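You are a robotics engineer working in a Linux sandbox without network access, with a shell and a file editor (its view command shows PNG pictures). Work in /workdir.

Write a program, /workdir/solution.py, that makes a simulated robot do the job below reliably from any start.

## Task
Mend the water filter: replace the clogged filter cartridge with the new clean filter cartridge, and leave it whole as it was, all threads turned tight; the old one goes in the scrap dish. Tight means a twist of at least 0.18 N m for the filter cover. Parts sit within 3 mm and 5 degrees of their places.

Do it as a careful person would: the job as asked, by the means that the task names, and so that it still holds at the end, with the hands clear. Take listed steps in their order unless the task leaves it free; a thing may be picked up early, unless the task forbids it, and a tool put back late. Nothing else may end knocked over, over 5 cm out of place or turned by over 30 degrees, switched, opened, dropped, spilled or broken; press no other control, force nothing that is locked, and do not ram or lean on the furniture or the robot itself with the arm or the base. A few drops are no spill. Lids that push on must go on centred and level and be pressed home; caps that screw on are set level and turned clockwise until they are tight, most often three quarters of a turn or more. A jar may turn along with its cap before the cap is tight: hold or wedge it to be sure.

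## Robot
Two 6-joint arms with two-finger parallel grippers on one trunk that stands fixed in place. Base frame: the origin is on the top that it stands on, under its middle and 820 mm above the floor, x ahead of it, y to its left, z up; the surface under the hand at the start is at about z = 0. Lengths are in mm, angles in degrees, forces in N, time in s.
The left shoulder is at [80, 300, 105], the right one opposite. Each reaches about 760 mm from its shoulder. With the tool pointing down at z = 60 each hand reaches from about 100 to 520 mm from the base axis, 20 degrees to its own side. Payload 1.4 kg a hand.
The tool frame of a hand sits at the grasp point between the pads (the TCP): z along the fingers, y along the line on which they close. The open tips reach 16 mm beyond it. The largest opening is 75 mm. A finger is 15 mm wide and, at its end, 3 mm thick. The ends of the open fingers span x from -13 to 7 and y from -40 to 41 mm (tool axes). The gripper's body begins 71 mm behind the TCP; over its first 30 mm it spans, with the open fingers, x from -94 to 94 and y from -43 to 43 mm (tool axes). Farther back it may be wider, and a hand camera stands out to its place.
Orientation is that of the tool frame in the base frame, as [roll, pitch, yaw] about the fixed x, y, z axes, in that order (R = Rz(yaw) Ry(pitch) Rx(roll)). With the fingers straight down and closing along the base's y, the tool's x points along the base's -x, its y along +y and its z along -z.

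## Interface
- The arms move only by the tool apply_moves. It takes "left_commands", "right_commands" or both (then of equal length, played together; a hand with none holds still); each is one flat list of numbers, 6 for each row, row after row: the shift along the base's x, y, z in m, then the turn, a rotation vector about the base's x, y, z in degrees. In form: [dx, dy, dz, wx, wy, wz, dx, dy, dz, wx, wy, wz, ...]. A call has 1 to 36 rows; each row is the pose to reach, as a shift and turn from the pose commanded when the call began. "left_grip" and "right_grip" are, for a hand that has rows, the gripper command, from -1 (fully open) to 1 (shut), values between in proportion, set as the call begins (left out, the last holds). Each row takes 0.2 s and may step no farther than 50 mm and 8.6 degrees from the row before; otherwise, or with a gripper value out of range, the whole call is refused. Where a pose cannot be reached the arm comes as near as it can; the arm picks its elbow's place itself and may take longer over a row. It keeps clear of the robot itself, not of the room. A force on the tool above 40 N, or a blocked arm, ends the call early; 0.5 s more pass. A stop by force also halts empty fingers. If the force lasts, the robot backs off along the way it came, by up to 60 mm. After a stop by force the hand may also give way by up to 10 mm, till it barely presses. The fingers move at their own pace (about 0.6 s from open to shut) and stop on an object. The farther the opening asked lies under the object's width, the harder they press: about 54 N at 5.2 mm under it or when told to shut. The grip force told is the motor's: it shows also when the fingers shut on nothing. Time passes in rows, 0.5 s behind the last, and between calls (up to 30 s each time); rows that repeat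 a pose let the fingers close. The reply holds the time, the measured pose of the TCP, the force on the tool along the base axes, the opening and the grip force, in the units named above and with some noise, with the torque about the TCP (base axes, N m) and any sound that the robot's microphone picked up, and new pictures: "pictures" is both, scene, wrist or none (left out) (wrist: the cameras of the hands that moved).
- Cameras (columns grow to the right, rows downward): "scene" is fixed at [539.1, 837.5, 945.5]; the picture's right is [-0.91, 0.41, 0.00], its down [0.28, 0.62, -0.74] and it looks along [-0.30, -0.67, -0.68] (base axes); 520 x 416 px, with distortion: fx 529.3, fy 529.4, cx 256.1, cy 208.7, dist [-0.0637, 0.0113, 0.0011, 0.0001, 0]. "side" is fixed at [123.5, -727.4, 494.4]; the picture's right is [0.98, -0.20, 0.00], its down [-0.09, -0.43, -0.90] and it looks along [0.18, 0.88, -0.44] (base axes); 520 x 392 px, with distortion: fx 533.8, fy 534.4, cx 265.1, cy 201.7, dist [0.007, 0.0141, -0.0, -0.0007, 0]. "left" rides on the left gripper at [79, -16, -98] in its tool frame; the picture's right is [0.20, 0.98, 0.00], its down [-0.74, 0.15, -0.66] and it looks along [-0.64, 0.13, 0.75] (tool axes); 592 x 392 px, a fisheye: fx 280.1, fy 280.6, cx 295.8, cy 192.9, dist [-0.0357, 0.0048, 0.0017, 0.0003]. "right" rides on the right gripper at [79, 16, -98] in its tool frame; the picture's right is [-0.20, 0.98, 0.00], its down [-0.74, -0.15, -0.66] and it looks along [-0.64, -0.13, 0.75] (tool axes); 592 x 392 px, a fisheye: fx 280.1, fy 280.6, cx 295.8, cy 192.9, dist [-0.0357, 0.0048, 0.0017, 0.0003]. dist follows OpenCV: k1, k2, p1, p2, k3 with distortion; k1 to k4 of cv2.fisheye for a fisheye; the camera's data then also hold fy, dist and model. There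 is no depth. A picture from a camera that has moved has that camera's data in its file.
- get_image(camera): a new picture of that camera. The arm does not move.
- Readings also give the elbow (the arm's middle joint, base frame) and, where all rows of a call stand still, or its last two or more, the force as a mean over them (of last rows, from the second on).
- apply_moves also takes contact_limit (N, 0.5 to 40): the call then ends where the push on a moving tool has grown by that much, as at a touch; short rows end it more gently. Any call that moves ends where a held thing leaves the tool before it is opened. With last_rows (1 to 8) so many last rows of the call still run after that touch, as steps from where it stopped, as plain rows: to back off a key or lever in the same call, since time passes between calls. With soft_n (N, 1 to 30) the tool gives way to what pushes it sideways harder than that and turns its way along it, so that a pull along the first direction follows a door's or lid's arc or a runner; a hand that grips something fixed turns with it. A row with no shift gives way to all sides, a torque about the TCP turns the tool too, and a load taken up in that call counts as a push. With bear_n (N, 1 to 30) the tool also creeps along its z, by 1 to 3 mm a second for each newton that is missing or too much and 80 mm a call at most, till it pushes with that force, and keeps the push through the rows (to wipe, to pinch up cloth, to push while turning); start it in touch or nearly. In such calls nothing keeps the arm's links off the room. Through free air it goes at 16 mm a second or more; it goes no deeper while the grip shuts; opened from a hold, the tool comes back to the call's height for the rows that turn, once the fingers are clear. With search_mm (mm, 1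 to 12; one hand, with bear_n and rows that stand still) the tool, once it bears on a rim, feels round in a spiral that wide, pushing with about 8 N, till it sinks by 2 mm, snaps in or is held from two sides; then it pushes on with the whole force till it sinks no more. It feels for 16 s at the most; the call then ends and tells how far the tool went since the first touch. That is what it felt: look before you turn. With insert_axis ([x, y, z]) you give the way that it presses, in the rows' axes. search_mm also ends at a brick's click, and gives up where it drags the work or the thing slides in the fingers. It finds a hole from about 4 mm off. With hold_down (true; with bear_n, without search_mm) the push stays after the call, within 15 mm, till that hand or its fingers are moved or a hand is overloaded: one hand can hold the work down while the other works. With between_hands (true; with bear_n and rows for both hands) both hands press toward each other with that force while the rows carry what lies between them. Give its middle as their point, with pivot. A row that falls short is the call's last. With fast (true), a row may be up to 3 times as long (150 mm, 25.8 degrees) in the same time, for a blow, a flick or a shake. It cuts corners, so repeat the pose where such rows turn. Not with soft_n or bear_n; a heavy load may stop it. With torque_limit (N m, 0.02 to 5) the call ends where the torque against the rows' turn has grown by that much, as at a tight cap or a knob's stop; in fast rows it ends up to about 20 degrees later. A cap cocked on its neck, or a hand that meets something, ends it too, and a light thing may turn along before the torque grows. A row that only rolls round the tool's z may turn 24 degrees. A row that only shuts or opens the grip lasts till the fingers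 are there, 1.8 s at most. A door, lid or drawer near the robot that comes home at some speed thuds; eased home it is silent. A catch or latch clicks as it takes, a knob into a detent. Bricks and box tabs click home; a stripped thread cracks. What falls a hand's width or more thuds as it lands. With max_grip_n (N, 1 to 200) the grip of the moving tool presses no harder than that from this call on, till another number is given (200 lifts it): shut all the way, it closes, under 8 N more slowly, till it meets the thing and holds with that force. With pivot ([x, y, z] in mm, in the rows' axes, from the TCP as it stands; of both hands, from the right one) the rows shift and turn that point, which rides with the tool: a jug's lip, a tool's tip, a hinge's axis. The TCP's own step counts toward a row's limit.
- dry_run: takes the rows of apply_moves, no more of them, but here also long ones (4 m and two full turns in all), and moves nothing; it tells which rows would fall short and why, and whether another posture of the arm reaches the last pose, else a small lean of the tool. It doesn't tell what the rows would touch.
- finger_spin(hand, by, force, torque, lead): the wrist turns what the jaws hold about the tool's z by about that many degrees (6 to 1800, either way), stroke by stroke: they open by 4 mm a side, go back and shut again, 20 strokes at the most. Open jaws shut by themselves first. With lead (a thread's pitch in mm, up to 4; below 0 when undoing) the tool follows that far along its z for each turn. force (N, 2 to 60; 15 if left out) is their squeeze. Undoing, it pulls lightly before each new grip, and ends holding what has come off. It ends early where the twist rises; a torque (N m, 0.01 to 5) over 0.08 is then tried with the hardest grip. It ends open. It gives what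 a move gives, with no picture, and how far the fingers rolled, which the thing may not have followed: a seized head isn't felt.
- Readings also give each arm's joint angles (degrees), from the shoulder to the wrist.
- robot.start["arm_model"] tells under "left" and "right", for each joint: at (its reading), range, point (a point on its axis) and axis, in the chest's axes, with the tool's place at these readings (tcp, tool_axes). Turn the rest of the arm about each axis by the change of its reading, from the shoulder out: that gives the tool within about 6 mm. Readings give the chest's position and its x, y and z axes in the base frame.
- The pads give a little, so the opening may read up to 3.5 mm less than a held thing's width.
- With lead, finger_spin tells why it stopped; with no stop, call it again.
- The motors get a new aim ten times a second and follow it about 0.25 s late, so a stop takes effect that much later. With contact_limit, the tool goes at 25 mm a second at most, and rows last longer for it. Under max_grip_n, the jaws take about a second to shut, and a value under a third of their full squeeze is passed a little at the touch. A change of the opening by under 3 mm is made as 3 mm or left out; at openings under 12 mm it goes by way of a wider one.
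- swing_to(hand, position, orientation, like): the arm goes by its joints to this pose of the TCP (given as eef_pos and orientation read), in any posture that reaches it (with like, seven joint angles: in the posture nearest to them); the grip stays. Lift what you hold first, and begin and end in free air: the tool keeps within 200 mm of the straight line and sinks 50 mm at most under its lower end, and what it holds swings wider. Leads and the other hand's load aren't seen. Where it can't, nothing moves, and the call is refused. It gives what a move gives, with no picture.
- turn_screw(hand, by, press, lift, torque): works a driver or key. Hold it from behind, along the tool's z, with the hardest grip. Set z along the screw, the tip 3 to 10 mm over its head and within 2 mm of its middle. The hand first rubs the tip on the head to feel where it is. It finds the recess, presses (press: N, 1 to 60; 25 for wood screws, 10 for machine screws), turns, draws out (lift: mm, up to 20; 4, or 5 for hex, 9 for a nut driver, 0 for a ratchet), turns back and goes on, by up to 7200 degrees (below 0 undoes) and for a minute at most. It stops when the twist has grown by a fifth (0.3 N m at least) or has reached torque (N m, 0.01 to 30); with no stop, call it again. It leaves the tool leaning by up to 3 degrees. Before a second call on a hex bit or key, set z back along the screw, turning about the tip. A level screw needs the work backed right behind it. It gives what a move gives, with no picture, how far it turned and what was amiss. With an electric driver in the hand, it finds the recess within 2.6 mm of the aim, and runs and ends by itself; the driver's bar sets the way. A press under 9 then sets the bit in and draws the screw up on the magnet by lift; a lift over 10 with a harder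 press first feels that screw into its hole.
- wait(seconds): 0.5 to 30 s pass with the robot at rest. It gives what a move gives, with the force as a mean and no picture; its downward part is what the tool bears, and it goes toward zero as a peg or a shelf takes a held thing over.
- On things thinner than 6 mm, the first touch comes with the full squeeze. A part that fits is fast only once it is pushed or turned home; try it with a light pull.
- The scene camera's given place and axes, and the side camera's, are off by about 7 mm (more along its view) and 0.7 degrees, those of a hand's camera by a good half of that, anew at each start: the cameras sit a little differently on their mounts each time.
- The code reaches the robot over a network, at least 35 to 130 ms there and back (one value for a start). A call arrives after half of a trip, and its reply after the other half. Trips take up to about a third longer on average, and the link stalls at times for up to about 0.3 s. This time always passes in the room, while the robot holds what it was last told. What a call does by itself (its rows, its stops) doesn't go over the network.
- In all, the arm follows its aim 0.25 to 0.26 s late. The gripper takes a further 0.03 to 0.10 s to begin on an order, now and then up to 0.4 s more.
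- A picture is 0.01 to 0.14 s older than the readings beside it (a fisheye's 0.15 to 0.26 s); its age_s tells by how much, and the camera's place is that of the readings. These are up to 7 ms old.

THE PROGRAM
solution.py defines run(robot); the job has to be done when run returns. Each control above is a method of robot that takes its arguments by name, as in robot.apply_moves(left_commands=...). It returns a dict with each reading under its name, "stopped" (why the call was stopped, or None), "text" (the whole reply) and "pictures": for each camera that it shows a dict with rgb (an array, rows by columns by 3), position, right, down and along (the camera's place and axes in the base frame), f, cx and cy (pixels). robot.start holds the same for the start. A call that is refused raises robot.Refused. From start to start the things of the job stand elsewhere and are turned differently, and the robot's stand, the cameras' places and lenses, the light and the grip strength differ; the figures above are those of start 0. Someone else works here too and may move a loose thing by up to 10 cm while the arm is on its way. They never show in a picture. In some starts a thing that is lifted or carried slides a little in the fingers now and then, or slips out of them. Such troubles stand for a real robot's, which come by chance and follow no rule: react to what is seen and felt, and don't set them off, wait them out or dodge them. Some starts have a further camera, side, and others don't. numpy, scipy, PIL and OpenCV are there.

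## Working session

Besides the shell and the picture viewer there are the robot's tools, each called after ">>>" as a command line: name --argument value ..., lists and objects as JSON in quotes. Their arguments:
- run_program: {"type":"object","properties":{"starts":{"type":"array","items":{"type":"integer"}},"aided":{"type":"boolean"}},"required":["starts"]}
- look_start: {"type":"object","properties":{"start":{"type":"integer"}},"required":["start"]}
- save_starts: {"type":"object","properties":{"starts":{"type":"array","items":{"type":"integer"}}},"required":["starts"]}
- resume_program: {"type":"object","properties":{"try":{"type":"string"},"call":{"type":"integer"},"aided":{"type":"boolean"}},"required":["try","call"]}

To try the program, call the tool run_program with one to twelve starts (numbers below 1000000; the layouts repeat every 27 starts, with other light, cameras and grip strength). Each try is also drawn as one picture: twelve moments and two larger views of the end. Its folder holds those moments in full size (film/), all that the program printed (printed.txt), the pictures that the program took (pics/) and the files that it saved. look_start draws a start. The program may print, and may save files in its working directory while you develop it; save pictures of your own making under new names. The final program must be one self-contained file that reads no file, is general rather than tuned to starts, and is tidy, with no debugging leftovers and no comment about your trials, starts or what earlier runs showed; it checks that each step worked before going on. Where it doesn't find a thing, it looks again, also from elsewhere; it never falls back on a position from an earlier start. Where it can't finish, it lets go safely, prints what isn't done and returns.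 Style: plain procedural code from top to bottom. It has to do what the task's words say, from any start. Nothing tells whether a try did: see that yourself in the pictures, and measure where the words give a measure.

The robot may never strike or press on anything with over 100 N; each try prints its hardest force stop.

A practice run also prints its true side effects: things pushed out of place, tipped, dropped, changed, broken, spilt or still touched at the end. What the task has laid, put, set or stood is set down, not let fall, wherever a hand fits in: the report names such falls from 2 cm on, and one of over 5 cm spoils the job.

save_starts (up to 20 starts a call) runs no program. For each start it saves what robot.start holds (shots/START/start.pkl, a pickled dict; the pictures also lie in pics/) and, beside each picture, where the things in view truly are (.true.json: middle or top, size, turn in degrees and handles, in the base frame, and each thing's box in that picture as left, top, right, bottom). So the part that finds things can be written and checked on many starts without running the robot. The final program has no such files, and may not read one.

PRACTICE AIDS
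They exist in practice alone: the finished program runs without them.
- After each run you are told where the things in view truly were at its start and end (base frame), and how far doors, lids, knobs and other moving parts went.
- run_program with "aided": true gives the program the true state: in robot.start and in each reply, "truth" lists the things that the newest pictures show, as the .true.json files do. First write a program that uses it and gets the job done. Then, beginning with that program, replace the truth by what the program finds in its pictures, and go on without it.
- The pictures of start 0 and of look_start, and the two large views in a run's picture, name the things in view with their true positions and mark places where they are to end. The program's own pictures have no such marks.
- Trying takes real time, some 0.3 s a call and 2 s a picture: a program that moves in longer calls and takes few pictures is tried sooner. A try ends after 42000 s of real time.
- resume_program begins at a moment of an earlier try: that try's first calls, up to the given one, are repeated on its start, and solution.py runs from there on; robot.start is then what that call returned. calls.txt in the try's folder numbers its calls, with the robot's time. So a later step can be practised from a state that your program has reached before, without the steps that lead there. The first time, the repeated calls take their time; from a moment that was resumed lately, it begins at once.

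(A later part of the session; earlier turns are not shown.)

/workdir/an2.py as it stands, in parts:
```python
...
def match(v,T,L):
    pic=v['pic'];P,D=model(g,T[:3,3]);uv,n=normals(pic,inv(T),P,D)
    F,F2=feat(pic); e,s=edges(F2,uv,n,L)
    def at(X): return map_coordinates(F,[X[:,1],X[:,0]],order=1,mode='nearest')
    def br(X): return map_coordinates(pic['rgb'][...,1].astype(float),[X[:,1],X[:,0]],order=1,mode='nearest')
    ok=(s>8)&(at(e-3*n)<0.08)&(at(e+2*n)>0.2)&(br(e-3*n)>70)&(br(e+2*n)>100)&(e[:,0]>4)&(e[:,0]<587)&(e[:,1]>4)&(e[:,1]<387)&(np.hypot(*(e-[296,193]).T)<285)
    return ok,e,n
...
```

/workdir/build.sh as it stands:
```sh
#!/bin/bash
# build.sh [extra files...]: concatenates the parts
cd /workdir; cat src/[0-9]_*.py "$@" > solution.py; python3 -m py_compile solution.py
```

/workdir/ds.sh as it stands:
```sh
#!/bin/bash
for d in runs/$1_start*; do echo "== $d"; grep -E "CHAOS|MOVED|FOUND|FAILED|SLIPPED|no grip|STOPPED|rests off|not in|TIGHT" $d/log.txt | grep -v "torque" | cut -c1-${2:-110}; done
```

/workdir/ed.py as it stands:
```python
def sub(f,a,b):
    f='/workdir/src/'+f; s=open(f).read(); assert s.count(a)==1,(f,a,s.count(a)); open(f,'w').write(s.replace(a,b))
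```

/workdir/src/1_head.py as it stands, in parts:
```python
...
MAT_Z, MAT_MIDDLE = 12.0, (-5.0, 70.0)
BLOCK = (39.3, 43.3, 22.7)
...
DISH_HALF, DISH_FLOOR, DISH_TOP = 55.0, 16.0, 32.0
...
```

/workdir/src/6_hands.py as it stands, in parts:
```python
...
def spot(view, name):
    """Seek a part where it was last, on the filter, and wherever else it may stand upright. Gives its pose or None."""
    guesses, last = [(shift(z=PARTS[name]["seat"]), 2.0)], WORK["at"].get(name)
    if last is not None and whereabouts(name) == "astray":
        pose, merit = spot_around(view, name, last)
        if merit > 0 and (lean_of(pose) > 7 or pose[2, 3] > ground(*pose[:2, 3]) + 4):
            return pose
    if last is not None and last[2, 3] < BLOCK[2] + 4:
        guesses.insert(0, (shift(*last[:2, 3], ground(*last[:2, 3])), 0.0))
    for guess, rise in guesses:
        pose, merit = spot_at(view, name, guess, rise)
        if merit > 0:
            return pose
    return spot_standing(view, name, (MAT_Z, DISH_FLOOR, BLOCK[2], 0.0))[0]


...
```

```bash
cd /workdir && cp tmp/solution_028.py solution.py && ./ds.sh 030 | cut -c1-200 | head -150
```

```text
== runs/030_start40
[77 c52] CHAOS drop new cartridge [   6.76 -105.4    35.  ] 42.75267388318902
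[97 c68] FOUND new cartridge [ -74.15 -126.13   33.83] 91
[129 c90] FAILED new cartridge Trouble("a place is out of the arm's reach")
[357 c197] CHAOS drop cover [ 31.24 193.72  38.19] 36.715538987686095
[396 c218] FOUND cover [-6.16 92.93 64.95] 87
[1177 c448] NOTE no grip cover 0.0 [ 0.45  0.13 -2.99]
[1273 c482] FAILED cover Trouble('the cover could not be gripped')
[1311 c504] CHAOS drop gasket [ 29.23 -47.81 105.18] 0.1648333405727725
[1316 c510] FOUND gasket [ 31.81 -47.42  12.  ] 0
[1403 c559] NOTE rests off [-65.72  79.06  18.32] 12.0
[1406 c562] NOTE rests off [-66.44  78.54  18.54] 12.0
[1410 c565] NOTE rests off [-66.86  78.71  18.15] 12.0
[1415 c571] MOVED gasket mat [-66.21  78.64  12.  ] 0
[1426 c580] NOTE no grip gasket 38.2 [-6.18 -2.24 10.15]
[1439 c591] NOTE no grip gasket 38.2 [-6.91  0.42  8.88]
[1455 c604] NOTE no grip gasket 38.3 [-7.32 -0.41  9.17]
[1470 c617] NOTE no grip gasket 38.3 [-7.41  0.62  8.57]
[1483 c628] NOTE no grip gasket 38.2 [-5.37 -1.53  9.51]
[1496 c639] NOTE no grip gasket 38.2 [-6.17 -1.37  8.83]
[1512 c652] NOTE no grip gasket 38.3 [-6.1  -2.18  8.68]
[1527 c665] NOTE no grip gasket 38.3 [-6.8  -1.31  8.72]
[1532 c669] FAILED gasket Trouble('the gasket could not be gripped')
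[1568 c697] CHAOS drop strainer [-47.53  30.18 103.95] 0.17564566824104894
[1580 c706] FOUND strainer [-48.4   32.11  12.  ] 0
[1656 c757] MOVED strainer mat [-47.18 133.79  12.  ] 0
[1683 c778] CHAOS drop strainer [-46.37  -1.16 104.83] 0.23991342542609667
[1688 c784] FOUND strainer [-73.95  -1.56  12.  ] 0
[1730 c812] NOTE rests off [-43.93 150.33  20.32] 12.0
[1738 c820] MOVED strainer mat [-47.32 149.78  12.  ] 0
[1770 c843] CHAOS drop old cartridge [-38.05 -99.23  23.01] 13.916973438347673
[1800 c862] FOUND old cartridge [-37.75 -89.95  12.28] 1
[1847 c898] MOVED old cartridge mat [  34.91 -119.82   12.  ] 1
[1873 c917] CHAOS drop old cartridge [-31.39 162.54  25.08] 13.98166862288188
[1929 c946] FAILED old cartridge Trouble('the old cartridge is not to be found')
== runs/030_start41
[84 c54] CHAOS drop new cartridge [  4.39 172.57  32.18] 42.239785124699466
[104 c70] FOUND new cartridge [-50.39 118.67  33.  ] 89
[158 c105] MOVED new cartridge astray [ 57.37 114.81  43.69] 101
[234 c140] NOTE rests off [  62.02 -109.55   24.58] 12.0
[238 c143] NOTE rests off [  58.56 -110.17   25.36] 12.0
[242 c146] NOTE rests off [  52.25 -112.98   26.2 ] 12.0
[261 c162] MOVED new cartridge astray [93.89 32.03 33.  ] 102
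[261 c162] FAILED new cartridge Trouble('the new cartridge is out of reach')
[501 c271] CHAOS drop cover [ 39.83 -84.8   37.7 ] 36.17999512093432
[523 c287] FOUND cover [  9.23 -88.72  47.73] 94
[584 c322] MOVED cover mat [ -27.05 -104.16   12.  ] 0
[617 c343] CHAOS drop cover [-31.73  98.31  39.87] 37.47767271884167
[622 c349] FOUND cover [305.7 221.5   0. ] 1
[622 c349] FAILED cover Trouble('the cover is out of reach')
[678 c386] CHAOS drop gasket [  8.3   47.18 103.46] 0.6066822416701592
[683 c392] FOUND gasket [ 8.15 72.89 12.  ] 0
[768 c436] MOVED gasket mat [-56.45  73.81  12.  ] 0
[794 c454] CHAOS drop gasket [-46.71  21.35 104.3 ] 0.556329923040373
[799 c460] FOUND gasket [-45.25  14.59  12.  ] 0
[871 c508] NOTE rests off [-56.03  73.18   7.38] 12.0
[876 c514] MOVED gasket mat [-59.62  68.69  12.  ] 0
[907 c536] CHAOS drop strainer [-42.85  33.89 106.37] 0.42628647223499117
[926 c550] FOUND strainer [-47.54  34.63  28.48] 52
[926 c550] FAILED strainer Trouble('the strainer is out of reach')
[957 c571] CHAOS drop old cartridge [-41.96 132.31  25.58] 14.795882311380572
[974 c582] FOUND old cartridge [-42.76 134.72  12.  ] 1
[989 c595] STOPPED stopped in row 7 (right hand): the held thing left the tool; the commanded pose is now the 
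[992 c596] SLIPPED old cartridge [-41.57 136.28 103.19] 0.0
[1044 c622] MOVED old cartridge astray [35.3   4.59 45.68] 97
[1075 c641] FAILED old cartridge Trouble('the old cartridge is out of reach')
```

```bash
cd /workdir && awk '{ if (match($0,/ c[0-9]+\]/)) { c=substr($0,RSTART+2,RLENGTH-3)+0; if (c>=50 && c<=91) print } }' runs/030_start40/log.txt | cut -c1-230; cat > rg.sh <<'E'
#!/bin/bash
# rg.sh dir from to [width]: log lines of these calls
awk -v a=$2 -v b=$3 '{ if (match($0,/ c[0-9]+\]/)) { c=substr($0,RSTART+2,RLENGTH-3)+0; if (c>=a && c<=b) print } }' runs/$1/log.txt | sed 's/ lag \[.*//' | cut -c1-${4:-200}
E
chmod +x rg.sh
```

```text
[73 c50]   follow 8 free d [  9. -50.  53. -39.   7.   6.] e [-0.23 -0.36  0.3   0.71 -0.28 -0.02] mm [-2.9 -2.3 -2.3] lag [0.36 1.18 0.93 0.79 0.73 0.68]
[77 c52]   follow 9 free d [  0.  -2.  27. -26.   0.   0.] e [-0.07  0.65  0.16  0.49  0.16  0.16] mm [-1.9 -2.1 -4.9] lag [0.36 1.13 0.91 0.85 0.73 0.68]
[77 c52] CHAOS drop new cartridge [   6.76 -105.4    35.  ] 42.75267388318902
[77 c52] release [   6.76 -105.4    35.  ] [-0.4, 0.5, 1.9]
[82 c56]   follow 6 free d [-0. -1. -9. 10. -0. -0.] e [-0.21 -0.52  0.4   0.29 -0.24 -0.21] mm [-1.9 -1.8 -1.4] lag [0.36 1.13 0.96 0.82 0.73 0.68]
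[82 c58] view 13 by find_part tool [ -32.3 -123.3  121.5] gap 56.2 clean:[247, -156, 33]t90 cover:[302, -43, 88]t0 housing:[302, -43, 38]t0 scrap dish:[255, 228, 22]t0
[82 c58] spot new cartridge -> None
[88 c60]   follow 5 free d [-0.  1. -9.  8. -0. -0.] e [ 0.06  0.87 -0.07  0.   -0.04 -0.09] mm [ 0.6  0.8 -3. ] lag [0.36 1.08 0.95 0.82 0.73 0.68]
[91 c62]   follow 8 free d [ -4.  32. -34.  36.  -7.  -6.] e [ 0.21 -0.08  0.35  0.1   0.06  0.34] mm [-2.  -0.1 -1.2] lag [0.38 1.08 0.99 0.81 0.74 0.72]
[91 c63] view 14 by look_from tool [ -36.  -124.4  168.8] gap 56.2 clean:[247, -156, 33]t90 cover:[302, -43, 88]t0 housing:[302, -43, 38]t0 scrap dish:[255, 228, 22]t0
[91 c63] spot new cartridge -> None
[97 c67]   follow 9 free d [-9. -3.  2.  2.  6. 29.] e [ 0.2   0.44 -0.31  0.51  0.17  0.15] mm [-0.7  0.1 -0.3] lag [0.41 1.12 1.03 0.74 0.71 0.7 ]
[97 c68] view 15 by look_from tool [ -30.7 -159.8  169.6] gap 75.1 clean:[247, -156, 33]t90 cover:[302, -43, 88]t0 housing:[302, -43, 38]t0 scrap dish:[255, 228, 22]t0
[97 c68] NOTE seeking new cartridge (-30, -160, -30) (np.float64(0.29), array([ -74., -126.,   34.]), 91)
[97 c68] FOUND new cartridge [ -74.15 -126.13   33.83] 91
[105 c70]   follow 10 free d [ 14.  -3.   6. -12.  -7. -31.] e [-0.12 -0.14  0.47  0.03 -0.07 -0.13] mm [-1.3 -1.5 -1.7] lag [0.42 1.11 0.97 0.75 0.71 0.69]
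[108 c72]   follow 6 free d [  0.   0.  17. -17.   0.   0.] e [ 0.06 -0.03  0.07  0.02  0.2   0.14] mm [-0.2 -0.4 -0.2] lag [0.42 1.11 0.97 0.75 0.71 0.69]
[110 c75] view 16 by find_part tool [ -40.4 -101.8   82. ] gap 56.0 clean:[247, -156, 33]t90 cover:[302, -43, 88]t0 housing:[302, -43, 38]t0 scrap dish:[255, 228, 22]t0
[110 c75] spot new cartridge -> [ -74.3 -126.    34.3]r[-29.  88.  28.]
[114 c77]   follow 5 free d [ 0.  1. -1.  1.  0.  1.] e [-0.1  -0.07  0.3   0.09 -0.02  0.06] mm [-1.3 -1.4 -1.2] lag [0.42 1.11 1.   0.74 0.71 0.68]
[117 c79]   follow 7 free d [  0.   2.   7. -10.   0.  -0.] e [ 0.06 -0.06 -0.1   0.48 -0.04  0.02] mm [-1.4 -0.5  0.5] lag [0.42 1.12 1.01 0.8  0.71 0.68]
[117 c79]    trim [-1.46 -0.53  1.88] [False  True False] [0. 0. 0.]
[120 c81]   follow 6 PRESS d [ 0.  0.  0. -0.  0.  0.] e [-0.11 -0.06  0.05  0.1   0.02  0.09] mm [-0.3 -0.8 -0. ] lag [0.42 1.12 1.01 0.8  0.71 0.68]
[120 c81]    trim [ 0.05 -0.01  2.18] [False False False] [ 0.   -0.05  0.  ]
[122 c84] view 17 by note_grip tool [ -40.3 -100.8   41.7] gap 40.9 clean:[247, -156, 33]t90 cover:[302, -43, 88]t0 housing:[302, -43, 38]t0 scrap dish:[255, 228, 22]t0
[122 c84] gripped new cartridge 40.9 [42.31  0.2  -6.64] -0.17
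[126 c86]   follow 10 free d [ -0.  -2. -28.  30.  -0.  -0.] e [-0.06  0.01  0.37  0.03 -0.03 -0.16] mm [-0.9 -1.1 -1.8] lag [0.42 1.12 1.06 0.79 0.71 0.68]
[126 c87] view 18 by check_hold tool [ -41.1 -102.4  169.8] gap 40.9 clean:[247, -156, 161]t90 cover:[302, -43, 88]t0 housing:[302, -43, 38]t0 scrap dish:[255, 228, 22]t0
[126 c87] hold new cartridge [41.51 -0.06 -5.27] -0.62 [39.57  0.25 -5.8 ] 0.06 12.1
[126 c87] NOTE slid new cartridge [2.26 1.99 0.07] 11.8 -0.62 0.06
[129 c89]   follow 5 free d [-0.  1. -4.  3. -0. -0.] e [-0.04  0.18  0.29  0.03 -0.02 -0.14] mm [-0.5 -0.7 -2.1] lag [0.42 1.1  1.09 0.79 0.71 0.68]
[129 c90] view 19 by check_hold tool [ -41.2 -102.1  181.2] gap 40.9 clean:[246, -157, 172]t89 cover:[302, -43, 88]t0 housing:[302, -43, 38]t0 scrap dish:[255, 228, 22]t0
[129 c90] hold new cartridge [39.52  0.26 -5.84] 0.11 [41.48 -0.2  -2.82] -0.44 13.9
[129 c90] spot_on_mat -> [  28.8 -109.9   12. ]
[129 c90] FAILED new cartridge Trouble("a place is out of the arm's reach")
[129 c91] TXT apply_moves heard: thud
```

```bash
cd /workdir && python3 - <<'E'
from ed import sub
sub('6_hands.py','(MAT_Z, DISH_FLOOR, BLOCK[2], 0.0))[0]','(MAT_Z, DISH_FLOOR, BLOCK[2]))[0]')
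E
./build.sh dev.py; cp -r src tmp/src_031
```

```text
(no output)
```

>>> run_program --starts '[2700,2701,2702,2703,2704,2705,2706,2707,2708,2709,2710,2711]' --aided true

```text
start 2700: the program ran to its end; ended at 828 s after 518 calls; force stops 0; side effects: none; picture: runs/031_start2700/film.png
truly, at the start (base frame, mm): clean filter cartridge middle [344.0, -200.0, 50.0], turned -95.0 degrees; filter cover middle [303.0, -89.0, 88.0], turned -95.0 degrees; filter scrap top [284.0, 186.0, 16.0], turned -95.0 degrees; hair dryer switch middle [391.0, 376.0, 48.0], turned to -0.0 degrees (shut 0.0, open 50.0); hair dryer middle [371.0, 344.0, 36.0], turned -95.0 degrees; roller heater switch middle [482.0, 244.0, 28.0], turned to -0.0 degrees (shut 0.0, open 50.0); curling wand cord middle [517.0, -347.0, 49.0]; roller heater lid middle [558.0, 313.0, 102.0], turned to -0.0 degrees (shut 0.0, open 95.0); hot roller middle [404.0, 432.0, 30.0], turned 85.0 degrees; toothbrush charger middle [531.0, -302.0, 17.0], turned -95.0 degrees; rechargeable cell middle [351.0, -418.0, 8.0], turned -75.0 degrees; nail lamp button middle [537.0, -177.0, 109.0], slid to -0.0 (shut 0.0, open 3.0); scrap dish middle [284.0, 186.0, 22.0], turned -95.0 degrees; roller heater middle [559.0, 313.0, 35.0], turned -95.0 degrees; sprung minus contact middle [474.0, -438.0, 24.0], slid to -0.0 (shut 0.0, open 4.0); battery charger middle [487.0, -439.0, 14.0], turned -95.0 degrees
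truly, at the end (base frame, mm): clean filter cartridge middle [303.0, -89.0, 68.0], turned -85.0 degrees; filter cover middle [303.0, -89.0, 88.0], turned 81.0 degrees; clogged filter cartridge middle [283.0, 175.0, 54.0], turned -56.0 degrees; filter scrap top [284.0, 186.0, 16.0], turned -95.0 degrees; hair dryer middle [371.0, 344.0, 36.0], turned -95.0 degrees; hair dryer switch middle [391.0, 376.0, 48.0], turned to -0.0 degrees (shut 0.0, open 50.0); hot roller middle [404.0, 432.0, 30.0], turned 85.0 degrees; curling wand switch middle [246.0, -408.0, 44.0], turned to -0.0 degrees (shut 0.0, open 50.0); water filter housing middle [303.0, -89.0, 38.0], turned -98.0 degrees; rechargeable cell middle [351.0, -418.0, 8.0], turned -75.0 degrees; curling wand middle [242.0, -508.0, 18.0], turned -95.0 degrees; cleaner start button middle [485.0, 515.0, 25.0], slid to -0.0 (shut 0.0, open 3.0); scrap dish middle [284.0, 186.0, 22.0], turned -95.0 degrees; roller heater lid middle [558.0, 313.0, 102.0], turned to -0.0 degrees (shut 0.0, open 95.0); roller heater switch middle [482.0, 244.0, 28.0], turned to -0.0 degrees (shut 0.0, open 50.0); roller heater middle [559.0, 313.0, 35.0], turned -95.0 degrees
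truly, parts that move: hair dryer switch turns from 0 (shut) to 50 (open) degrees: -0 at the start, -0 to -0 on the way, -0 at the end; roller heater switch turns from 0 (shut) to 50 (open) degrees: -0 at the start, -0 to -0 on the way, -0 at the end; roller heater lid turns from 0 (shut) to 95 (open) degrees: -0 at the start, -0 to -0 on the way, -0 at the end; nail lamp button slides from 0 (shut) to 3 (open) mm: -0 at the start, -0 to -0 on the way, -0 at the end; sprung minus contact slides from 0 (shut) to 4 (open) mm: -0 at the start, -0 to -0 on the way, -0 at the end; curling wand switch turns from 0 (shut) to 50 (open) degrees: -0 at the start, -0 to -0 on the way, -0 at the end; cleaner start button slides from 0 (shut) to 3 (open) mm: -0 at the start, -0 to -0 on the way, -0 at the end; ultrasonic cleaner lid turns from 0 (shut) to 100 (open) degrees: -0 at the start, -0 to -0 on the way, -0 at the end
Done: the new cartridge is in, the cover is tight, and the old cartridge is in the dish.

start 2701: the program ran to its end; ended at 800 s after 518 calls; force stops 0; side effects: none; picture: runs/031_start2701/film.png
truly, at the start (base frame, mm): clean filter cartridge middle [320.0, -202.0, 50.0], turned -97.0 degrees; filter cover middle [283.0, -89.0, 88.0], turned -97.0 degrees; filter scrap top [273.0, 186.0, 16.0], turned -97.0 degrees; hair dryer switch middle [386.0, 372.0, 48.0], turned to -0.0 degrees (shut 0.0, open 50.0); hair dryer middle [365.0, 341.0, 36.0], turned -97.0 degrees; roller heater switch middle [473.0, 238.0, 28.0], turned to -0.0 degrees (shut 0.0, open 50.0); curling wand cord middle [488.0, -354.0, 49.0]; toothbrush charger middle [504.0, -309.0, 17.0], turned -97.0 degrees; roller heater lid middle [551.0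, 304.0, 102.0], turned to -0.0 degrees (shut 0.0, open 95.0); nail lamp button middle [514.0, -185.0, 109.0], slid to -0.0 (shut 0.0, open 3.0); hot roller middle [400.0, 428.0, 30.0], turned 83.0 degrees; roller heater middle [551.0, 304.0, 35.0], turned -97.0 degrees; sprung minus contact middle [443.0, -443.0, 24.0], slid to -0.0 (shut 0.0, open 4.0); rechargeable cell middle [320.0, -420.0, 8.0], turned -77.0 degrees; scrap dish middle [273.0, 186.0, 22.0], turned -97.0 degrees; battery charger middle [456.0, -445.0, 14.0], turned -97.0 degrees
truly, at the end (base frame, mm): clean filter cartridge middle [283.0, -90.0, 68.0], turned -87.0 degrees; filter cover middle [283.0, -89.0, 88.0], turned 46.0 degrees; clogged filter cartridge middle [273.0, 174.0, 54.0], turned -62.0 degrees; filter scrap top [273.0, 186.0, 16.0], turned -97.0 degrees; hair dryer middle [365.0, 341.0, 36.0], turned -97.0 degrees; hair dryer switch middle [386.0, 372.0, 48.0], turned to -0.0 degrees (shut 0.0, open 50.0); hot roller middle [400.0, 428.0, 30.0], turned 83.0 degrees; curling wand switch middle [216.0, -406.0, 44.0], turned to -0.0 degrees (shut 0.0, open 50.0); rechargeable cell middle [320.0, -420.0, 8.0], turned -77.0 degrees; curling wand middle [209.0, -506.0, 18.0], turned -97.0 degrees; water filter housing middle [283.0, -89.0, 38.0], turned -100.0 degrees; cleaner start button middle [484.0, 509.0, 25.0], slid to -0.0 (shut 0.0, open 3.0); roller heater lid middle [551.0, 304.0, 102.0], turned to -0.0 degrees (shut 0.0, open 95.0); scrap dish middle [273.0, 186.0, 22.0], turned -97.0 degrees; roller heater switch middle [473.0, 238.0, 28.0], turned to -0.0 degrees (shut 0.0, open 50.0); curling wand cord middle [488.0, -354.0, 49.0]
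truly, parts that move: hair dryer switch turns from 0 (shut) to 50 (open) degrees: -0 at the start, -0 to -0 on the way, -0 at the end; roller heater switch turns from 0 (shut) to 50 (open) degrees: -0 at the start, -0 to -0 on the way, -0 at the end; roller heater lid turns from 0 (shut) to 95 (open) degrees: -0 at the start, -0 to -0 on the way, -0 at the end; nail lamp button slides from 0 (shut) to 3 (open) mm: -0 at the start, -0 to -0 on the way, -0 at the end; sprung minus contact slides from 0 (shut) to 4 (open) mm: -0 at the start, -0 to -0 on the way, -0 at the end; curling wand switch turns from 0 (shut) to 50 (open) degrees: -0 at the start, -0 to -0 on the way, -0 at the end; cleaner start button slides from 0 (shut) to 3 (open) mm: -0 at the start, -0 to -0 on the way, -0 at the end; ultrasonic cleaner lid turns from 0 (shut) to 100 (open) degrees: -0 at the start, -0 to -0 on the way, -0 at the end
The old cartridge slipped out of the fingers.
Done: the new cartridge is in, the cover is tight, and the old cartridge is in the dish.

start 2702: the program ran to its end; ended at 832 s after 543 calls; force stops 0; side effects: none; picture: runs/031_start2702/film.png
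truly, at the start (base frame, mm): clean filter cartridge middle [360.0, -192.0, 50.0], turned -88.0 degrees; filter cover middle [307.0, -85.0, 88.0], turned -88.0 degrees; filter scrap top [256.0, 186.0, 16.0], turned -88.0 degrees; roller heater switch middle [447.0, 266.0, 28.0], turned to -0.0 degrees (shut 0.0, open 50.0); hair dryer switch middle [342.0, 386.0, 48.0], turned to -0.0 degrees (shut 0.0, open 50.0); roller heater lid middle [514.0, 343.0, 102.0], turned to -0.0 degrees (shut 0.0, open 95.0); hair dryer middle [325.0, 353.0, 36.0], turned -88.0 degrees; roller heater middle [515.0, 343.0, 35.0], turned -88.0 degrees; rechargeable cell middle [392.0, -407.0, 8.0], turned -68.0 degrees; curling wand cord middle [549.0, -318.0, 49.0]; hot roller middle [347.0, 443.0, 30.0], turned 92.0 degrees; curling wand switch middle [286.0, -409.0, 44.0], turned to -0.0 degrees (shut 0.0, open 50.0); wax heat dial middle [424.0, 115.0, 40.0], turned to 0.0 degrees (shut 0.0, open 140.0); sprung minus contact middle [516.0, -412.0, 24.0], slid to -0.0 (shut 0.0, open 4.0); toothbrush charger middle [557.0, -271.0, 17.0], turned -88.0 degrees; scrap dish middle [256.0, 186.0, 22.0], turned -88.0 degrees
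truly, at the end (base frame, mm): clean filter cartridge middle [307.0, -86.0, 68.0], turned -73.0 degrees; filter cover middle [307.0, -85.0, 88.0], turned 75.0 degrees; clogged filter cartridge middle [258.0, 188.0, 54.0], turned -57.0 degrees; filter scrap top [256.0, 186.0, 16.0], turned -88.0 degrees; hair dryer switch middle [342.0, 386.0, 48.0], turned to -0.0 degrees (shut 0.0, open 50.0); hair dryer middle [325.0, 353.0, 36.0], turned -88.0 degrees; hot roller middle [347.0, 443.0, 30.0], turned 92.0 degrees; curling wand switch middle [286.0, -409.0, 44.0], turned to -0.0 degrees (shut 0.0, open 50.0); roller heater lid middle [514.0, 343.0, 102.0], turned to -0.0 degrees (shut 0.0, open 95.0); roller heater switch middle [447.0, 266.0, 28.0], turned to -0.0 degrees (shut 0.0, open 50.0); cleaner start button middle [419.0, 535.0, 25.0], slid to -0.0 (shut 0.0, open 3.0); water filter housing middle [307.0, -85.0, 38.0], turned -91.0 degrees; scrap dish middle [256.0, 186.0, 22.0], turned -88.0 degrees; roller heater middle [515.0, 343.0, 35.0], turned -88.0 degrees; curling wand middle [294.0, -509.0, 18.0], turned -88.0 degrees; rechargeable cell middle [392.0, -407.0, 8.0], turned -68.0 degrees
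truly, parts that move: roller heater switch turns from 0 (shut) to 50 (open) degrees: -0 at the start, -0 to -0 on the way, -0 at the end; hair dryer switch turns from 0 (shut) to 50 (open) degrees: -0 at the start, -0 to -0 on the way, -0 at the end; roller heater lid turns from 0 (shut) to 95 (open) degrees: -0 at the start, -0 to -0 on the way, -0 at the end; curling wand switch turns from 0 (shut) to 50 (open) degrees: -0 at the start, -0 to -0 on the way, -0 at the end; wax heat dial turns from 0 (shut) to 140 (open) degrees: 0 at the start, 0 to 0 on the way, 0 at the end; sprung minus contact slides from 0 (shut) to 4 (open) mm: -0 at the start, -0 to -0 on the way, -0 at the end; nail lamp button slides from 0 (shut) to 3 (open) mm: -0 at the start, -0 to -0 on the way, -0 at the end; cleaner start button slides from 0 (shut) to 3 (open) mm: -0 at the start, -0 to -0 on the way, -0 at the end
Done: the new cartridge is in, the cover is tight, and the old cartridge is in the dish.

start 2703: the program ran to its end; ended at 965 s after 562 calls; force stops 0; side effects: none; picture: runs/031_start2703/film.png
truly, at the start (base frame, mm): clean filter cartridge middle [353.0, -157.0, 50.0], turned -89.0 degrees; filter cover middle [301.0, -49.0, 88.0], turned -89.0 degrees; filter scrap top [253.0, 222.0, 16.0], turned -89.0 degrees; roller heater switch middle [445.0, 300.0, 28.0], turned to -0.0 degrees (shut 0.0, open 50.0); rechargeable cell middle [382.0, -372.0, 8.0], turned -69.0 degrees; roller heater lid middle [513.0, 376.0, 102.0], turned to -0.0 degrees (shut 0.0, open 95.0); hair dryer switch middle [340.0, 421.0, 48.0], turned to -0.0 degrees (shut 0.0, open 50.0); curling wand cord middle [540.0, -285.0, 49.0]; wax heat dial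 middle [420.0, 150.0, 40.0], turned to 0.0 degrees (shut 0.0, open 140.0); curling wand switch middle [277.0, -373.0, 44.0], turned to -0.0 degrees (shut 0.0, open 50.0); hair dryer middle [324.0, 388.0, 36.0], turned -89.0 degrees; roller heater middle [514.0, 376.0, 35.0], turned -89.0 degrees; battery charger middle [520.0, -379.0, 14.0], turned -89.0 degrees; scrap dish middle [253.0, 222.0, 22.0], turned -89.0 degrees; wax warmer middle [508.0, 151.0, 38.0], turned -89.0 degrees; toothbrush charger middle [549.0, -238.0, 17.0], turned -89.0 degrees
truly, at the end (base frame, mm): clean filter cartridge middle [301.0, -50.0, 68.0], turned -68.0 degrees; mesh strainer middle [300.0, -50.0, 95.0], turned -84.0 degrees; filter gasket middle [300.0, -50.0, 102.0], turned -81.0 degrees; filter cover middle [144.0, 147.0, 35.0], turned 128.0 degrees; clogged filter cartridge middle [254.0, 210.0, 54.0], turned -53.0 degrees; filter scrap top [253.0, 222.0, 16.0], turned -89.0 degrees; hair dryer switch middle [340.0, 421.0, 48.0], turned to -0.0 degrees (shut 0.0, open 50.0); hair dryer middle [324.0, 388.0, 36.0], turned -89.0 degrees; curling wand switch middle [277.0, -373.0, 44.0], turned to -0.0 degrees (shut 0.0, open 50.0); hot roller middle [347.0, 478.0, 30.0], turned 91.0 degrees; roller heater lid middle [513.0, 376.0, 102.0], turned to -0.0 degrees (shut 0.0, open 95.0); curling wand middle [284.0, -473.0, 18.0], turned -89.0 degrees; roller heater switch middle [445.0, 300.0, 28.0], turned to -0.0 degrees (shut 0.0, open 50.0); rechargeable cell middle [382.0, -372.0, 8.0], turned -69.0 degrees; scrap dish middle [253.0, 222.0, 22.0], turned -89.0 degrees; cleaner start button middle [419.0, 570.0, 25.0], slid to -0.0 (shut 0.0, open 3.0)
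truly, parts that move: roller heater switch turns from 0 (shut) to 50 (open) degrees: -0 at the start, -0 to -0 on the way, -0 at the end; roller heater lid turns from 0 (shut) to 95 (open) degrees: -0 at the start, -0 to -0 on the way, -0 at the end; hair dryer switch turns from 0 (shut) to 50 (open) degrees: -0 at the start, -0 to -0 on the way, -0 at the end; wax heat dial turns from 0 (shut) to 140 (open) degrees: 0 at the start, 0 to 0 on the way, 0 at the end; curling wand switch turns from 0 (shut) to 50 (open) degrees: -0 at the start, -0 to -0 on the way, -0 at the end; nail lamp button slides from 0 (shut) to 3 (open) mm: -0 at the start, -0 to -0 on the way, -0 at the end; cleaner start button slides from 0 (shut) to 3 (open) mm: -0 at the start, -0 to -0 on the way, -0 at the end; ultrasonic cleaner lid turns from 0 (shut) to 100 (open) degrees: -0 at the start, -0 to -0 on the way, -0 at the end
The cover slipped out of the fingers.
Stopped: the cover could not be gripped. Not done: cover screwed on tight.

start 2704: the program ran to its end; ended at 554 s after 335 calls; force stops 0; side effects: none; picture: runs/031_start2704/film.png
truly, at the start (base frame, mm): clean filter cartridge middle [360.0, -124.0, 50.0], turned -86.0 degrees; filter cover middle [303.0, -20.0, 88.0], turned -86.0 degrees; filter scrap top [240.0, 248.0, 16.0], turned -86.0 degrees; roller heater switch middle [427.0, 337.0, 28.0], turned to -0.0 degrees (shut 0.0, open 50.0); rechargeable cell middle [401.0, -338.0, 8.0], turned -66.0 degrees; curling wand switch middle [296.0, -344.0, 44.0], turned to -0.0 degrees (shut 0.0, open 50.0); wax heat dial middle [410.0, 185.0, 40.0], turned to 0.0 degrees (shut 0.0, open 140.0); roller heater lid middle [491.0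, 417.0, 102.0], turned to -0.0 degrees (shut 0.0, open 95.0); sprung minus contact middle [526.0, -338.0, 24.0], slid to -0.0 (shut 0.0, open 4.0); wax warmer middle [498.0, 192.0, 38.0], turned -86.0 degrees; curling wand middle [308.0, -444.0, 18.0], turned -86.0 degrees; curling wand cord middle [554.0, -242.0, 49.0]; battery charger middle [539.0, -337.0, 14.0], turned -86.0 degrees; roller heater middle [492.0, 417.0, 35.0], turned -86.0 degrees; hair dryer switch middle [316.0, 452.0, 48.0], turned to -0.0 degrees (shut 0.0, open 50.0); scrap dish middle [240.0, 248.0, 22.0], turned -86.0 degrees
truly, at the end (base frame, mm): clean filter cartridge middle [360.0, -124.0, 50.0], turned -86.0 degrees; mesh strainer middle [303.0, -19.0, 95.0], turned -84.0 degrees; filter gasket middle [242.0, 45.0, 24.0], turned 75.0 degrees; filter cover middle [283.0, -127.0, 51.0], turned 71.0 degrees; clogged filter cartridge middle [303.0, -19.0, 68.0], turned -84.0 degrees; filter scrap top [240.0, 248.0, 16.0], turned -86.0 degrees; curling wand switch middle [296.0, -344.0, 44.0], turned to -0.0 degrees (shut 0.0, open 50.0); hair dryer switch middle [316.0, 452.0, 48.0], turned to -0.0 degrees (shut 0.0, open 50.0); hair dryer middle [301.0, 418.0, 36.0], turned -86.0 degrees; roller heater lid middle [491.0, 417.0, 102.0], turned to -0.0 degrees (shut 0.0, open 95.0); hot roller middle [319.0, 510.0, 30.0], turned 94.0 degrees; roller heater switch middle [427.0, 337.0, 28.0], turned to -0.0 degrees (shut 0.0, open 50.0); curling wand middle [308.0, -444.0, 18.0], turned -86.0 degrees; rechargeable cell middle [401.0, -338.0, 8.0], turned -66.0 degrees; scrap dish middle [240.0, 248.0, 22.0], turned -86.0 degrees; roller heater middle [492.0, 417.0, 35.0], turned -86.0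 degrees
truly, parts that move: roller heater switch turns from 0 (shut) to 50 (open) degrees: -0 at the start, -0 to -0 on the way, -0 at the end; curling wand switch turns from 0 (shut) to 50 (open) degrees: -0 at the start, -0 to -0 on the way, -0 at the end; wax heat dial turns from 0 (shut) to 140 (open) degrees: 0 at the start, 0 to 0 on the way, 0 at the end; roller heater lid turns from 0 (shut) to 95 (open) degrees: -0 at the start, -0 to -0 on the way, -0 at the end; sprung minus contact slides from 0 (shut) to 4 (open) mm: -0 at the start, -0 to -0 on the way, -0 at the end; hair dryer switch turns from 0 (shut) to 50 (open) degrees: -0 at the start, -0 to -0 on the way, -0 at the end; lavender oil bottle pump slides from 0 (shut) to 14 (open) mm: -0 at the start, -0 to -0 on the way, -0 at the end; cleaner start button slides from 0 (shut) to 3 (open) mm: -0 at the start, -0 to -0 on the way, -0 at the end
The gasket slipped out of the fingers.
The gasket slipped out of the fingers.
Stopped: the gasket is not to be found. Not done: gasket to the mat, strainer to the mat, old cartridge to the dish, new cartridge to the filter, strainer to the filter, gasket to the filter, cover screwed on tight.

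start 2705: the program ran to its end; ended at 913 s after 579 calls; force stops 0; side effects: none; picture: runs/031_start2705/film.png
truly, at the start (base frame, mm): clean filter cartridge middle [373.0, -121.0, 50.0], turned -84.0 degrees; filter cover middle [312.0, -18.0, 88.0], turned -84.0 degrees; filter scrap top [242.0, 248.0, 16.0], turned -84.0 degrees; roller heater switch middle [426.0, 342.0, 28.0], turned to -0.0 degrees (shut 0.0, open 50.0); rechargeable cell middle [420.0, -333.0, 8.0], turned -64.0 degrees; curling wand switch middle [315.0, -343.0, 44.0], turned to -0.0 degrees (shut 0.0, open 50.0); wax heat dial middle [414.0, 190.0, 40.0], turned to 0.0 degrees (shut 0.0, open 140.0); roller heater lid middle [487.0, 424.0, 102.0], turned to -0.0 degrees (shut 0.0, open 95.0); wax warmer middle [501.0, 199.0, 38.0], turned -84.0 degrees; curling wand middle [330.0, -442.0, 18.0], turned -84.0 degrees; sprung minus contact middle [544.0, -329.0, 24.0], slid to -0.0 (shut 0.0, open 4.0); roller heater middle [488.0, 424.0, 35.0], turned -84.0 degrees; battery charger middle [557.0, -328.0, 14.0], turned -84.0 degrees; curling wand cord middle [570.0, -233.0, 49.0]; scrap dish middle [242.0, 248.0, 22.0], turned -84.0 degrees; hair dryer switch middle [312.0, 454.0, 48.0], turned to -0.0 degrees (shut 0.0, open 50.0)
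truly, at the end (base frame, mm): clean filter cartridge middle [312.0, -19.0, 68.0], turned -71.0 degrees; filter cover middle [312.0, -18.0, 88.0], turned 80.0 degrees; clogged filter cartridge middle [244.0, 235.0, 54.0], turned -59.0 degrees; filter scrap top [242.0, 248.0, 16.0], turned -84.0 degrees; hair dryer switch middle [312.0, 454.0, 48.0], turned to -0.0 degrees (shut 0.0, open 50.0); curling wand switch middle [315.0, -343.0, 44.0], turned to -0.0 degrees (shut 0.0, open 50.0); hair dryer middle [298.0, 420.0, 36.0], turned -84.0 degrees; roller heater lid middle [487.0, 424.0, 102.0], turned to -0.0 degrees (shut 0.0, open 95.0); roller heater switch middle [426.0, 342.0, 28.0], turned to -0.0 degrees (shut 0.0, open 50.0); hot roller middle [313.0, 512.0, 30.0], turned 96.0 degrees; curling wand middle [330.0, -442.0, 18.0], turned -84.0 degrees; scrap dish middle [242.0, 248.0, 22.0], turned -84.0 degrees; roller heater middle [488.0, 424.0, 35.0], turned -84.0 degrees; rechargeable cell middle [420.0, -333.0, 8.0], turned -64.0 degrees; wax heat dial middle [414.0, 190.0, 40.0], turned to 0.0 degrees (shut 0.0, open 140.0); cleaner start button middle [378.0, 609.0, 25.0], slid to -0.0 (shut 0.0, open 3.0)
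truly, parts that move: roller heater switch turns from 0 (shut) to 50 (open) degrees: -0 at the start, -0 to -0 on the way, -0 at the end; curling wand switch turns from 0 (shut) to 50 (open) degrees: -0 at the start, -0 to -0 on the way, -0 at the end; wax heat dial turns from 0 (shut) to 140 (open) degrees: 0 at the start, 0 to 0 on the way, 0 at the end; roller heater lid turns from 0 (shut) to 95 (open) degrees: -0 at the start, -0 to -0 on the way, -0 at the end; sprung minus contact slides from 0 (shut) to 4 (open) mm: -0 at the start, -0 to -0 on the way, -0 at the end; hair dryer switch turns from 0 (shut) to 50 (open) degrees: -0 at the start, -0 to -0 on the way, -0 at the end; lavender oil bottle pump slides from 0 (shut) to 14 (open) mm: -0 at the start, -0 to -0 on the way, -0 at the end; cleaner start button slides from 0 (shut) to 3 (open) mm: -0 at the start, -0 to -0 on the way, -0 at the end
Done: the new cartridge is in, the cover is tight, and the old cartridge is in the dish.

start 2706: the program ran to its end; ended at 811 s after 513 calls; force stops 0; side effects: none; picture: runs/031_start2706/film.png
truly, at the start (base frame, mm): clean filter cartridge middle [351.0, -168.0, 50.0], turned -91.0 degrees; filter cover middle [303.0, -59.0, 88.0], turned -91.0 degrees; filter scrap top [264.0, 213.0, 16.0], turned -91.0 degrees; roller heater switch middle [458.0, 285.0, 28.0], turned to -0.0 degrees (shut 0.0, open 50.0); hair dryer switch middle [358.0, 410.0, 48.0], turned to -0.0 degrees (shut 0.0, open 50.0); roller heater lid middle [529.0, 359.0, 102.0], turned to -0.0 degrees (shut 0.0, open 95.0); rechargeable cell middle [373.0, -385.0, 8.0], turned -71.0 degrees; hair dryer middle [340.0, 377.0, 36.0], turned -91.0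 degrees; curling wand cord middle [534.0, -303.0, 49.0]; roller heater middle [530.0, 359.0, 35.0], turned -91.0 degrees; sprung minus contact middle [497.0, -396.0, 24.0], slid to -0.0 (shut 0.0, open 4.0); curling wand switch middle [268.0, -382.0, 44.0], turned to -0.0 degrees (shut 0.0, open 50.0); wax heat dial middle [428.0, 136.0, 40.0], turned to 0.0 degrees (shut 0.0, open 140.0); scrap dish middle [264.0, 213.0, 22.0], turned -91.0 degrees; toothbrush charger middle [545.0, -256.0, 17.0], turned -91.0 degrees; battery charger middle [510.0, -396.0, 14.0], turned -91.0 degrees
truly, at the end (base frame, mm): clean filter cartridge middle [302.0, -60.0, 68.0], turned -72.0 degrees; filter cover middle [303.0, -59.0, 88.0], turned 47.0 degrees; clogged filter cartridge middle [264.0, 226.0, 54.0], turned -52.0 degrees; filter scrap top [264.0, 213.0, 16.0], turned -91.0 degrees; hair dryer switch middle [358.0, 410.0, 48.0], turned to -0.0 degrees (shut 0.0, open 50.0); hair dryer middle [340.0, 377.0, 36.0], turned -91.0 degrees; curling wand switch middle [268.0, -382.0, 44.0], turned to -0.0 degrees (shut 0.0, open 50.0); hot roller middle [366.0, 467.0, 30.0], turned 89.0 degrees; roller heater lid middle [529.0, 359.0, 102.0], turned to -0.0 degrees (shut 0.0, open 95.0); curling wand middle [271.0, -482.0, 18.0], turned -91.0 degrees; roller heater switch middle [458.0, 285.0, 28.0], turned to -0.0 degrees (shut 0.0, open 50.0); rechargeable cell middle [373.0, -385.0, 8.0], turned -71.0 degrees; scrap dish middle [264.0, 213.0, 22.0], turned -91.0 degrees; cleaner start button middle [442.0, 555.0, 25.0], slid to -0.0 (shut 0.0, open 3.0); roller heater middle [530.0, 359.0, 35.0], turned -91.0 degrees; water filter housing middle [303.0, -59.0, 38.0],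 turned -94.0 degrees
truly, parts that move: roller heater switch turns from 0 (shut) to 50 (open) degrees: -0 at the start, -0 to -0 on the way, -0 at the end; hair dryer switch turns from 0 (shut) to 50 (open) degrees: -0 at the start, -0 to -0 on the way, -0 at the end; roller heater lid turns from 0 (shut) to 95 (open) degrees: -0 at the start, -0 to -0 on the way, -0 at the end; sprung minus contact slides from 0 (shut) to 4 (open) mm: -0 at the start, -0 to -0 on the way, -0 at the end; curling wand switch turns from 0 (shut) to 50 (open) degrees: -0 at the start, -0 to -0 on the way, -0 at the end; wax heat dial turns from 0 (shut) to 140 (open) degrees: 0 at the start, 0 to 0 on the way, 0 at the end; nail lamp button slides from 0 (shut) to 3 (open) mm: -0 at the start, -0 to -0 on the way, -0 at the end; cleaner start button slides from 0 (shut) to 3 (open) mm: -0 at the start, -0 to -0 on the way, -0 at the end
The gasket slipped out of the fingers.
Done: the new cartridge is in, the cover is tight, and the old cartridge is in the dish.

start 2707: the program ran to its end; ended at 969 s after 615 calls; force stops 0; side effects: none; picture: runs/031_start2707/film.png
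truly, at the start (base frame, mm): clean filter cartridge middle [330.0, -217.0, 50.0], turned -96.0 degrees; filter cover middle [290.0, -105.0, 88.0], turned -96.0 degrees; filter scrap top [274.0, 170.0, 16.0], turned -96.0 degrees; hair dryer switch middle [384.0, 358.0, 48.0], turned to -0.0 degrees (shut 0.0, open 50.0); hair dryer middle [364.0, 327.0, 36.0], turned -96.0 degrees; roller heater switch middle [473.0, 226.0, 28.0], turned to -0.0 degrees (shut 0.0, open 50.0); curling wand cord middle [501.0, -366.0, 49.0]; hot roller middle [397.0, 414.0, 30.0], turned 84.0 degrees; roller heater lid middle [550.0, 294.0, 102.0], turned to -0.0 degrees (shut 0.0, open 95.0); toothbrush charger middle [515.0, -321.0, 17.0], turned -96.0 degrees; roller heater middle [551.0, 294.0, 35.0], turned -96.0 degrees; rechargeable cell middle [334.0, -435.0, 8.0], turned -76.0 degrees; scrap dish middle [274.0, 170.0, 22.0], turned -96.0 degrees; sprung minus contact middle [457.0, -456.0, 24.0], slid to -0.0 (shut 0.0, open 4.0); battery charger middle [470.0, -457.0, 14.0], turned -96.0 degrees; nail lamp middle [508.0, -139.0, 53.0], turned -96.0 degrees
truly, at the end (base frame, mm): clean filter cartridge middle [290.0, -105.0, 68.0], turned -77.0 degrees; filter cover middle [290.0, -105.0, 88.0], turned 67.0 degrees; clogged filter cartridge middle [276.0, 170.0, 54.0], turned -66.0 degrees; filter scrap top [274.0, 170.0, 16.0], turned -96.0 degrees; hair dryer switch middle [384.0, 358.0, 48.0], turned to -0.0 degrees (shut 0.0, open 50.0); hair dryer middle [364.0, 327.0, 36.0], turned -96.0 degrees; hot roller middle [397.0, 414.0, 30.0], turned 84.0 degrees; curling wand switch middle [229.0, -423.0, 44.0], turned to -0.0 degrees (shut 0.0, open 50.0); water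 filter housing middle [290.0, -105.0, 38.0], turned -99.0 degrees; rechargeable cell middle [334.0, -435.0, 8.0], turned -76.0 degrees; cleaner start button middle [479.0, 497.0, 25.0], slid to -0.0 (shut 0.0, open 3.0); roller heater lid middle [550.0, 294.0, 102.0], turned to -0.0 degrees (shut 0.0, open 95.0); curling wand middle [224.0, -523.0, 18.0], turned -96.0 degrees; roller heater switch middle [473.0, 226.0, 28.0], turned to -0.0 degrees (shut 0.0, open 50.0); nail lamp button middle [523.0, -196.0, 109.0], slid to -0.0 (shut 0.0, open 3.0); scrap dish middle [274.0, 170.0, 22.0], turned -96.0 degrees
truly, parts that move: hair dryer switch turns from 0 (shut) to 50 (open) degrees: -0 at the start, -0 to -0 on the way, -0 at the end; roller heater switch turns from 0 (shut) to 50 (open) degrees: -0 at the start, -0 to -0 on the way, -0 at the end; roller heater lid turns from 0 (shut) to 95 (open) degrees: -0 at the start, -0 to -0 on the way, -0 at the end; sprung minus contact slides from 0 (shut) to 4 (open) mm: -0 at the start, -0 to -0 on the way, -0 at the end; curling wand switch turns from 0 (shut) to 50 (open) degrees: -0 at the start, -0 to -0 on the way, -0 at the end; cleaner start button slides from 0 (shut) to 3 (open) mm: -0 at the start, -0 to -0 on the way, -0 at the end; ultrasonic cleaner lid turns from 0 (shut) to 100 (open) degrees: -0 at the start, -0 to -0 on the way, -0 at the end; nail lamp button slides from 0 (shut) to 3 (open) mm: -0 at the start, -0 to -0 on the way, -0 at the end
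The gasket slipped out of the fingers.
The gasket slipped out of the fingers.
Done: the new cartridge is in, the cover is tight, and the old cartridge is in the dish.

start 2708: the program ran to its end; ended at 840 s after 520 calls; force stops 0; side effects: none; picture: runs/031_start2708/film.png
truly, at the start (base frame, mm): clean filter cartridge middle [363.0, -148.0, 50.0], turned -85.0 degrees; filter cover middle [304.0, -44.0, 88.0], turned -85.0 degrees; filter scrap top [239.0, 223.0, 16.0], turned -85.0 degrees; roller heater switch middle [424.0, 314.0, 28.0], turned to -0.0 degrees (shut 0.0, open 50.0); rechargeable cell middle [407.0, -361.0, 8.0], turned -65.0 degrees; roller heater lid middle [487.0, 395.0, 102.0], turned to -0.0 degrees (shut 0.0, open 95.0); curling wand switch middle [302.0, -369.0, 44.0], turned to -0.0 degrees (shut 0.0, open 50.0); wax heat dial middle [410.0, 162.0, 40.0], turned to 0.0 degrees (shut 0.0, open 140.0); roller heater middle [488.0, 395.0, 35.0], turned -85.0 degrees; sprung minus contact middle [532.0, -359.0, 24.0], slid to -0.0 (shut 0.0, open 4.0); curling wand cord middle [559.0, -263.0, 49.0]; hair dryer switch middle [312.0, 428.0, 48.0], turned to -0.0 degrees (shut 0.0, open 50.0); wax warmer middle [497.0, 170.0, 38.0], turned -85.0 degrees; curling wand middle [315.0, -468.0, 18.0], turned -85.0 degrees; battery charger middle [545.0, -358.0, 14.0], turned -85.0 degrees; hair dryer middle [298.0, 394.0, 36.0], turned -85.0 degrees
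truly, at the end (base frame, mm): clean filter cartridge middle [304.0, -45.0, 68.0], turned -71.0 degrees; filter cover middle [304.0, -44.0, 88.0], turned 86.0 degrees; clogged filter cartridge middle [241.0, 234.0, 54.0], turned -45.0 degrees; filter scrap top [239.0, 223.0, 16.0], turned -85.0 degrees; hair dryer switch middle [312.0, 428.0, 48.0], turned to -0.0 degrees (shut 0.0, open 50.0); curling wand switch middle [302.0, -369.0, 44.0], turned to -0.0 degrees (shut 0.0, open 50.0); hair dryer middle [298.0, 394.0, 36.0], turned -85.0 degrees; hot roller middle [315.0, 485.0, 30.0], turned 95.0 degrees; roller heater lid middle [487.0, 395.0, 102.0], turned to -0.0 degrees (shut 0.0, open 95.0); roller heater switch middle [424.0, 314.0, 28.0], turned to -0.0 degrees (shut 0.0, open 50.0); curling wand middle [315.0, -468.0, 18.0], turned -85.0 degrees; rechargeable cell middle [407.0, -361.0, 8.0], turned -65.0 degrees; roller heater middle [488.0, 395.0, 35.0], turned -85.0 degrees; scrap dish middle [239.0, 223.0, 22.0], turned -85.0 degrees; cleaner start button middle [381.0, 581.0, 25.0], slid to -0.0 (shut 0.0, open 3.0); water filter housing middle [304.0, -44.0, 38.0], turned -88.0 degrees
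truly, parts that move: roller heater switch turns from 0 (shut) to 50 (open) degrees: -0 at the start, -0 to -0 on the way, -0 at the end; roller heater lid turns from 0 (shut) to 95 (open) degrees: -0 at the start, -0 to -0 on the way, -0 at the end; curling wand switch turns from 0 (shut) to 50 (open) degrees: -0 at the start, -0 to -0 on the way, -0 at the end; wax heat dial turns from 0 (shut) to 140 (open) degrees: 0 at the start, 0 to 0 on the way, 0 at the end; sprung minus contact slides from 0 (shut) to 4 (open) mm: -0 at the start, -0 to -0 on the way, -0 at the end; hair dryer switch turns from 0 (shut) to 50 (open) degrees: -0 at the start, -0 to -0 on the way, -0 at the end; nail lamp button slides from 0 (shut) to 3 (open) mm: -0 at the start, -0 to -0 on the way, -0 at the end; lavender oil bottle pump slides from 0 (shut) to 14 (open) mm: -0 at the start, -0 to -0 on the way, -0 at the end
The cover slipped out of the fingers.
Done: the new cartridge is in, the cover is tight, and the old cartridge is in the dish.

start 2709: the program ran to its end; ended at 797 s after 516 calls; force stops 0; side effects: none; picture: runs/031_start2709/film.png
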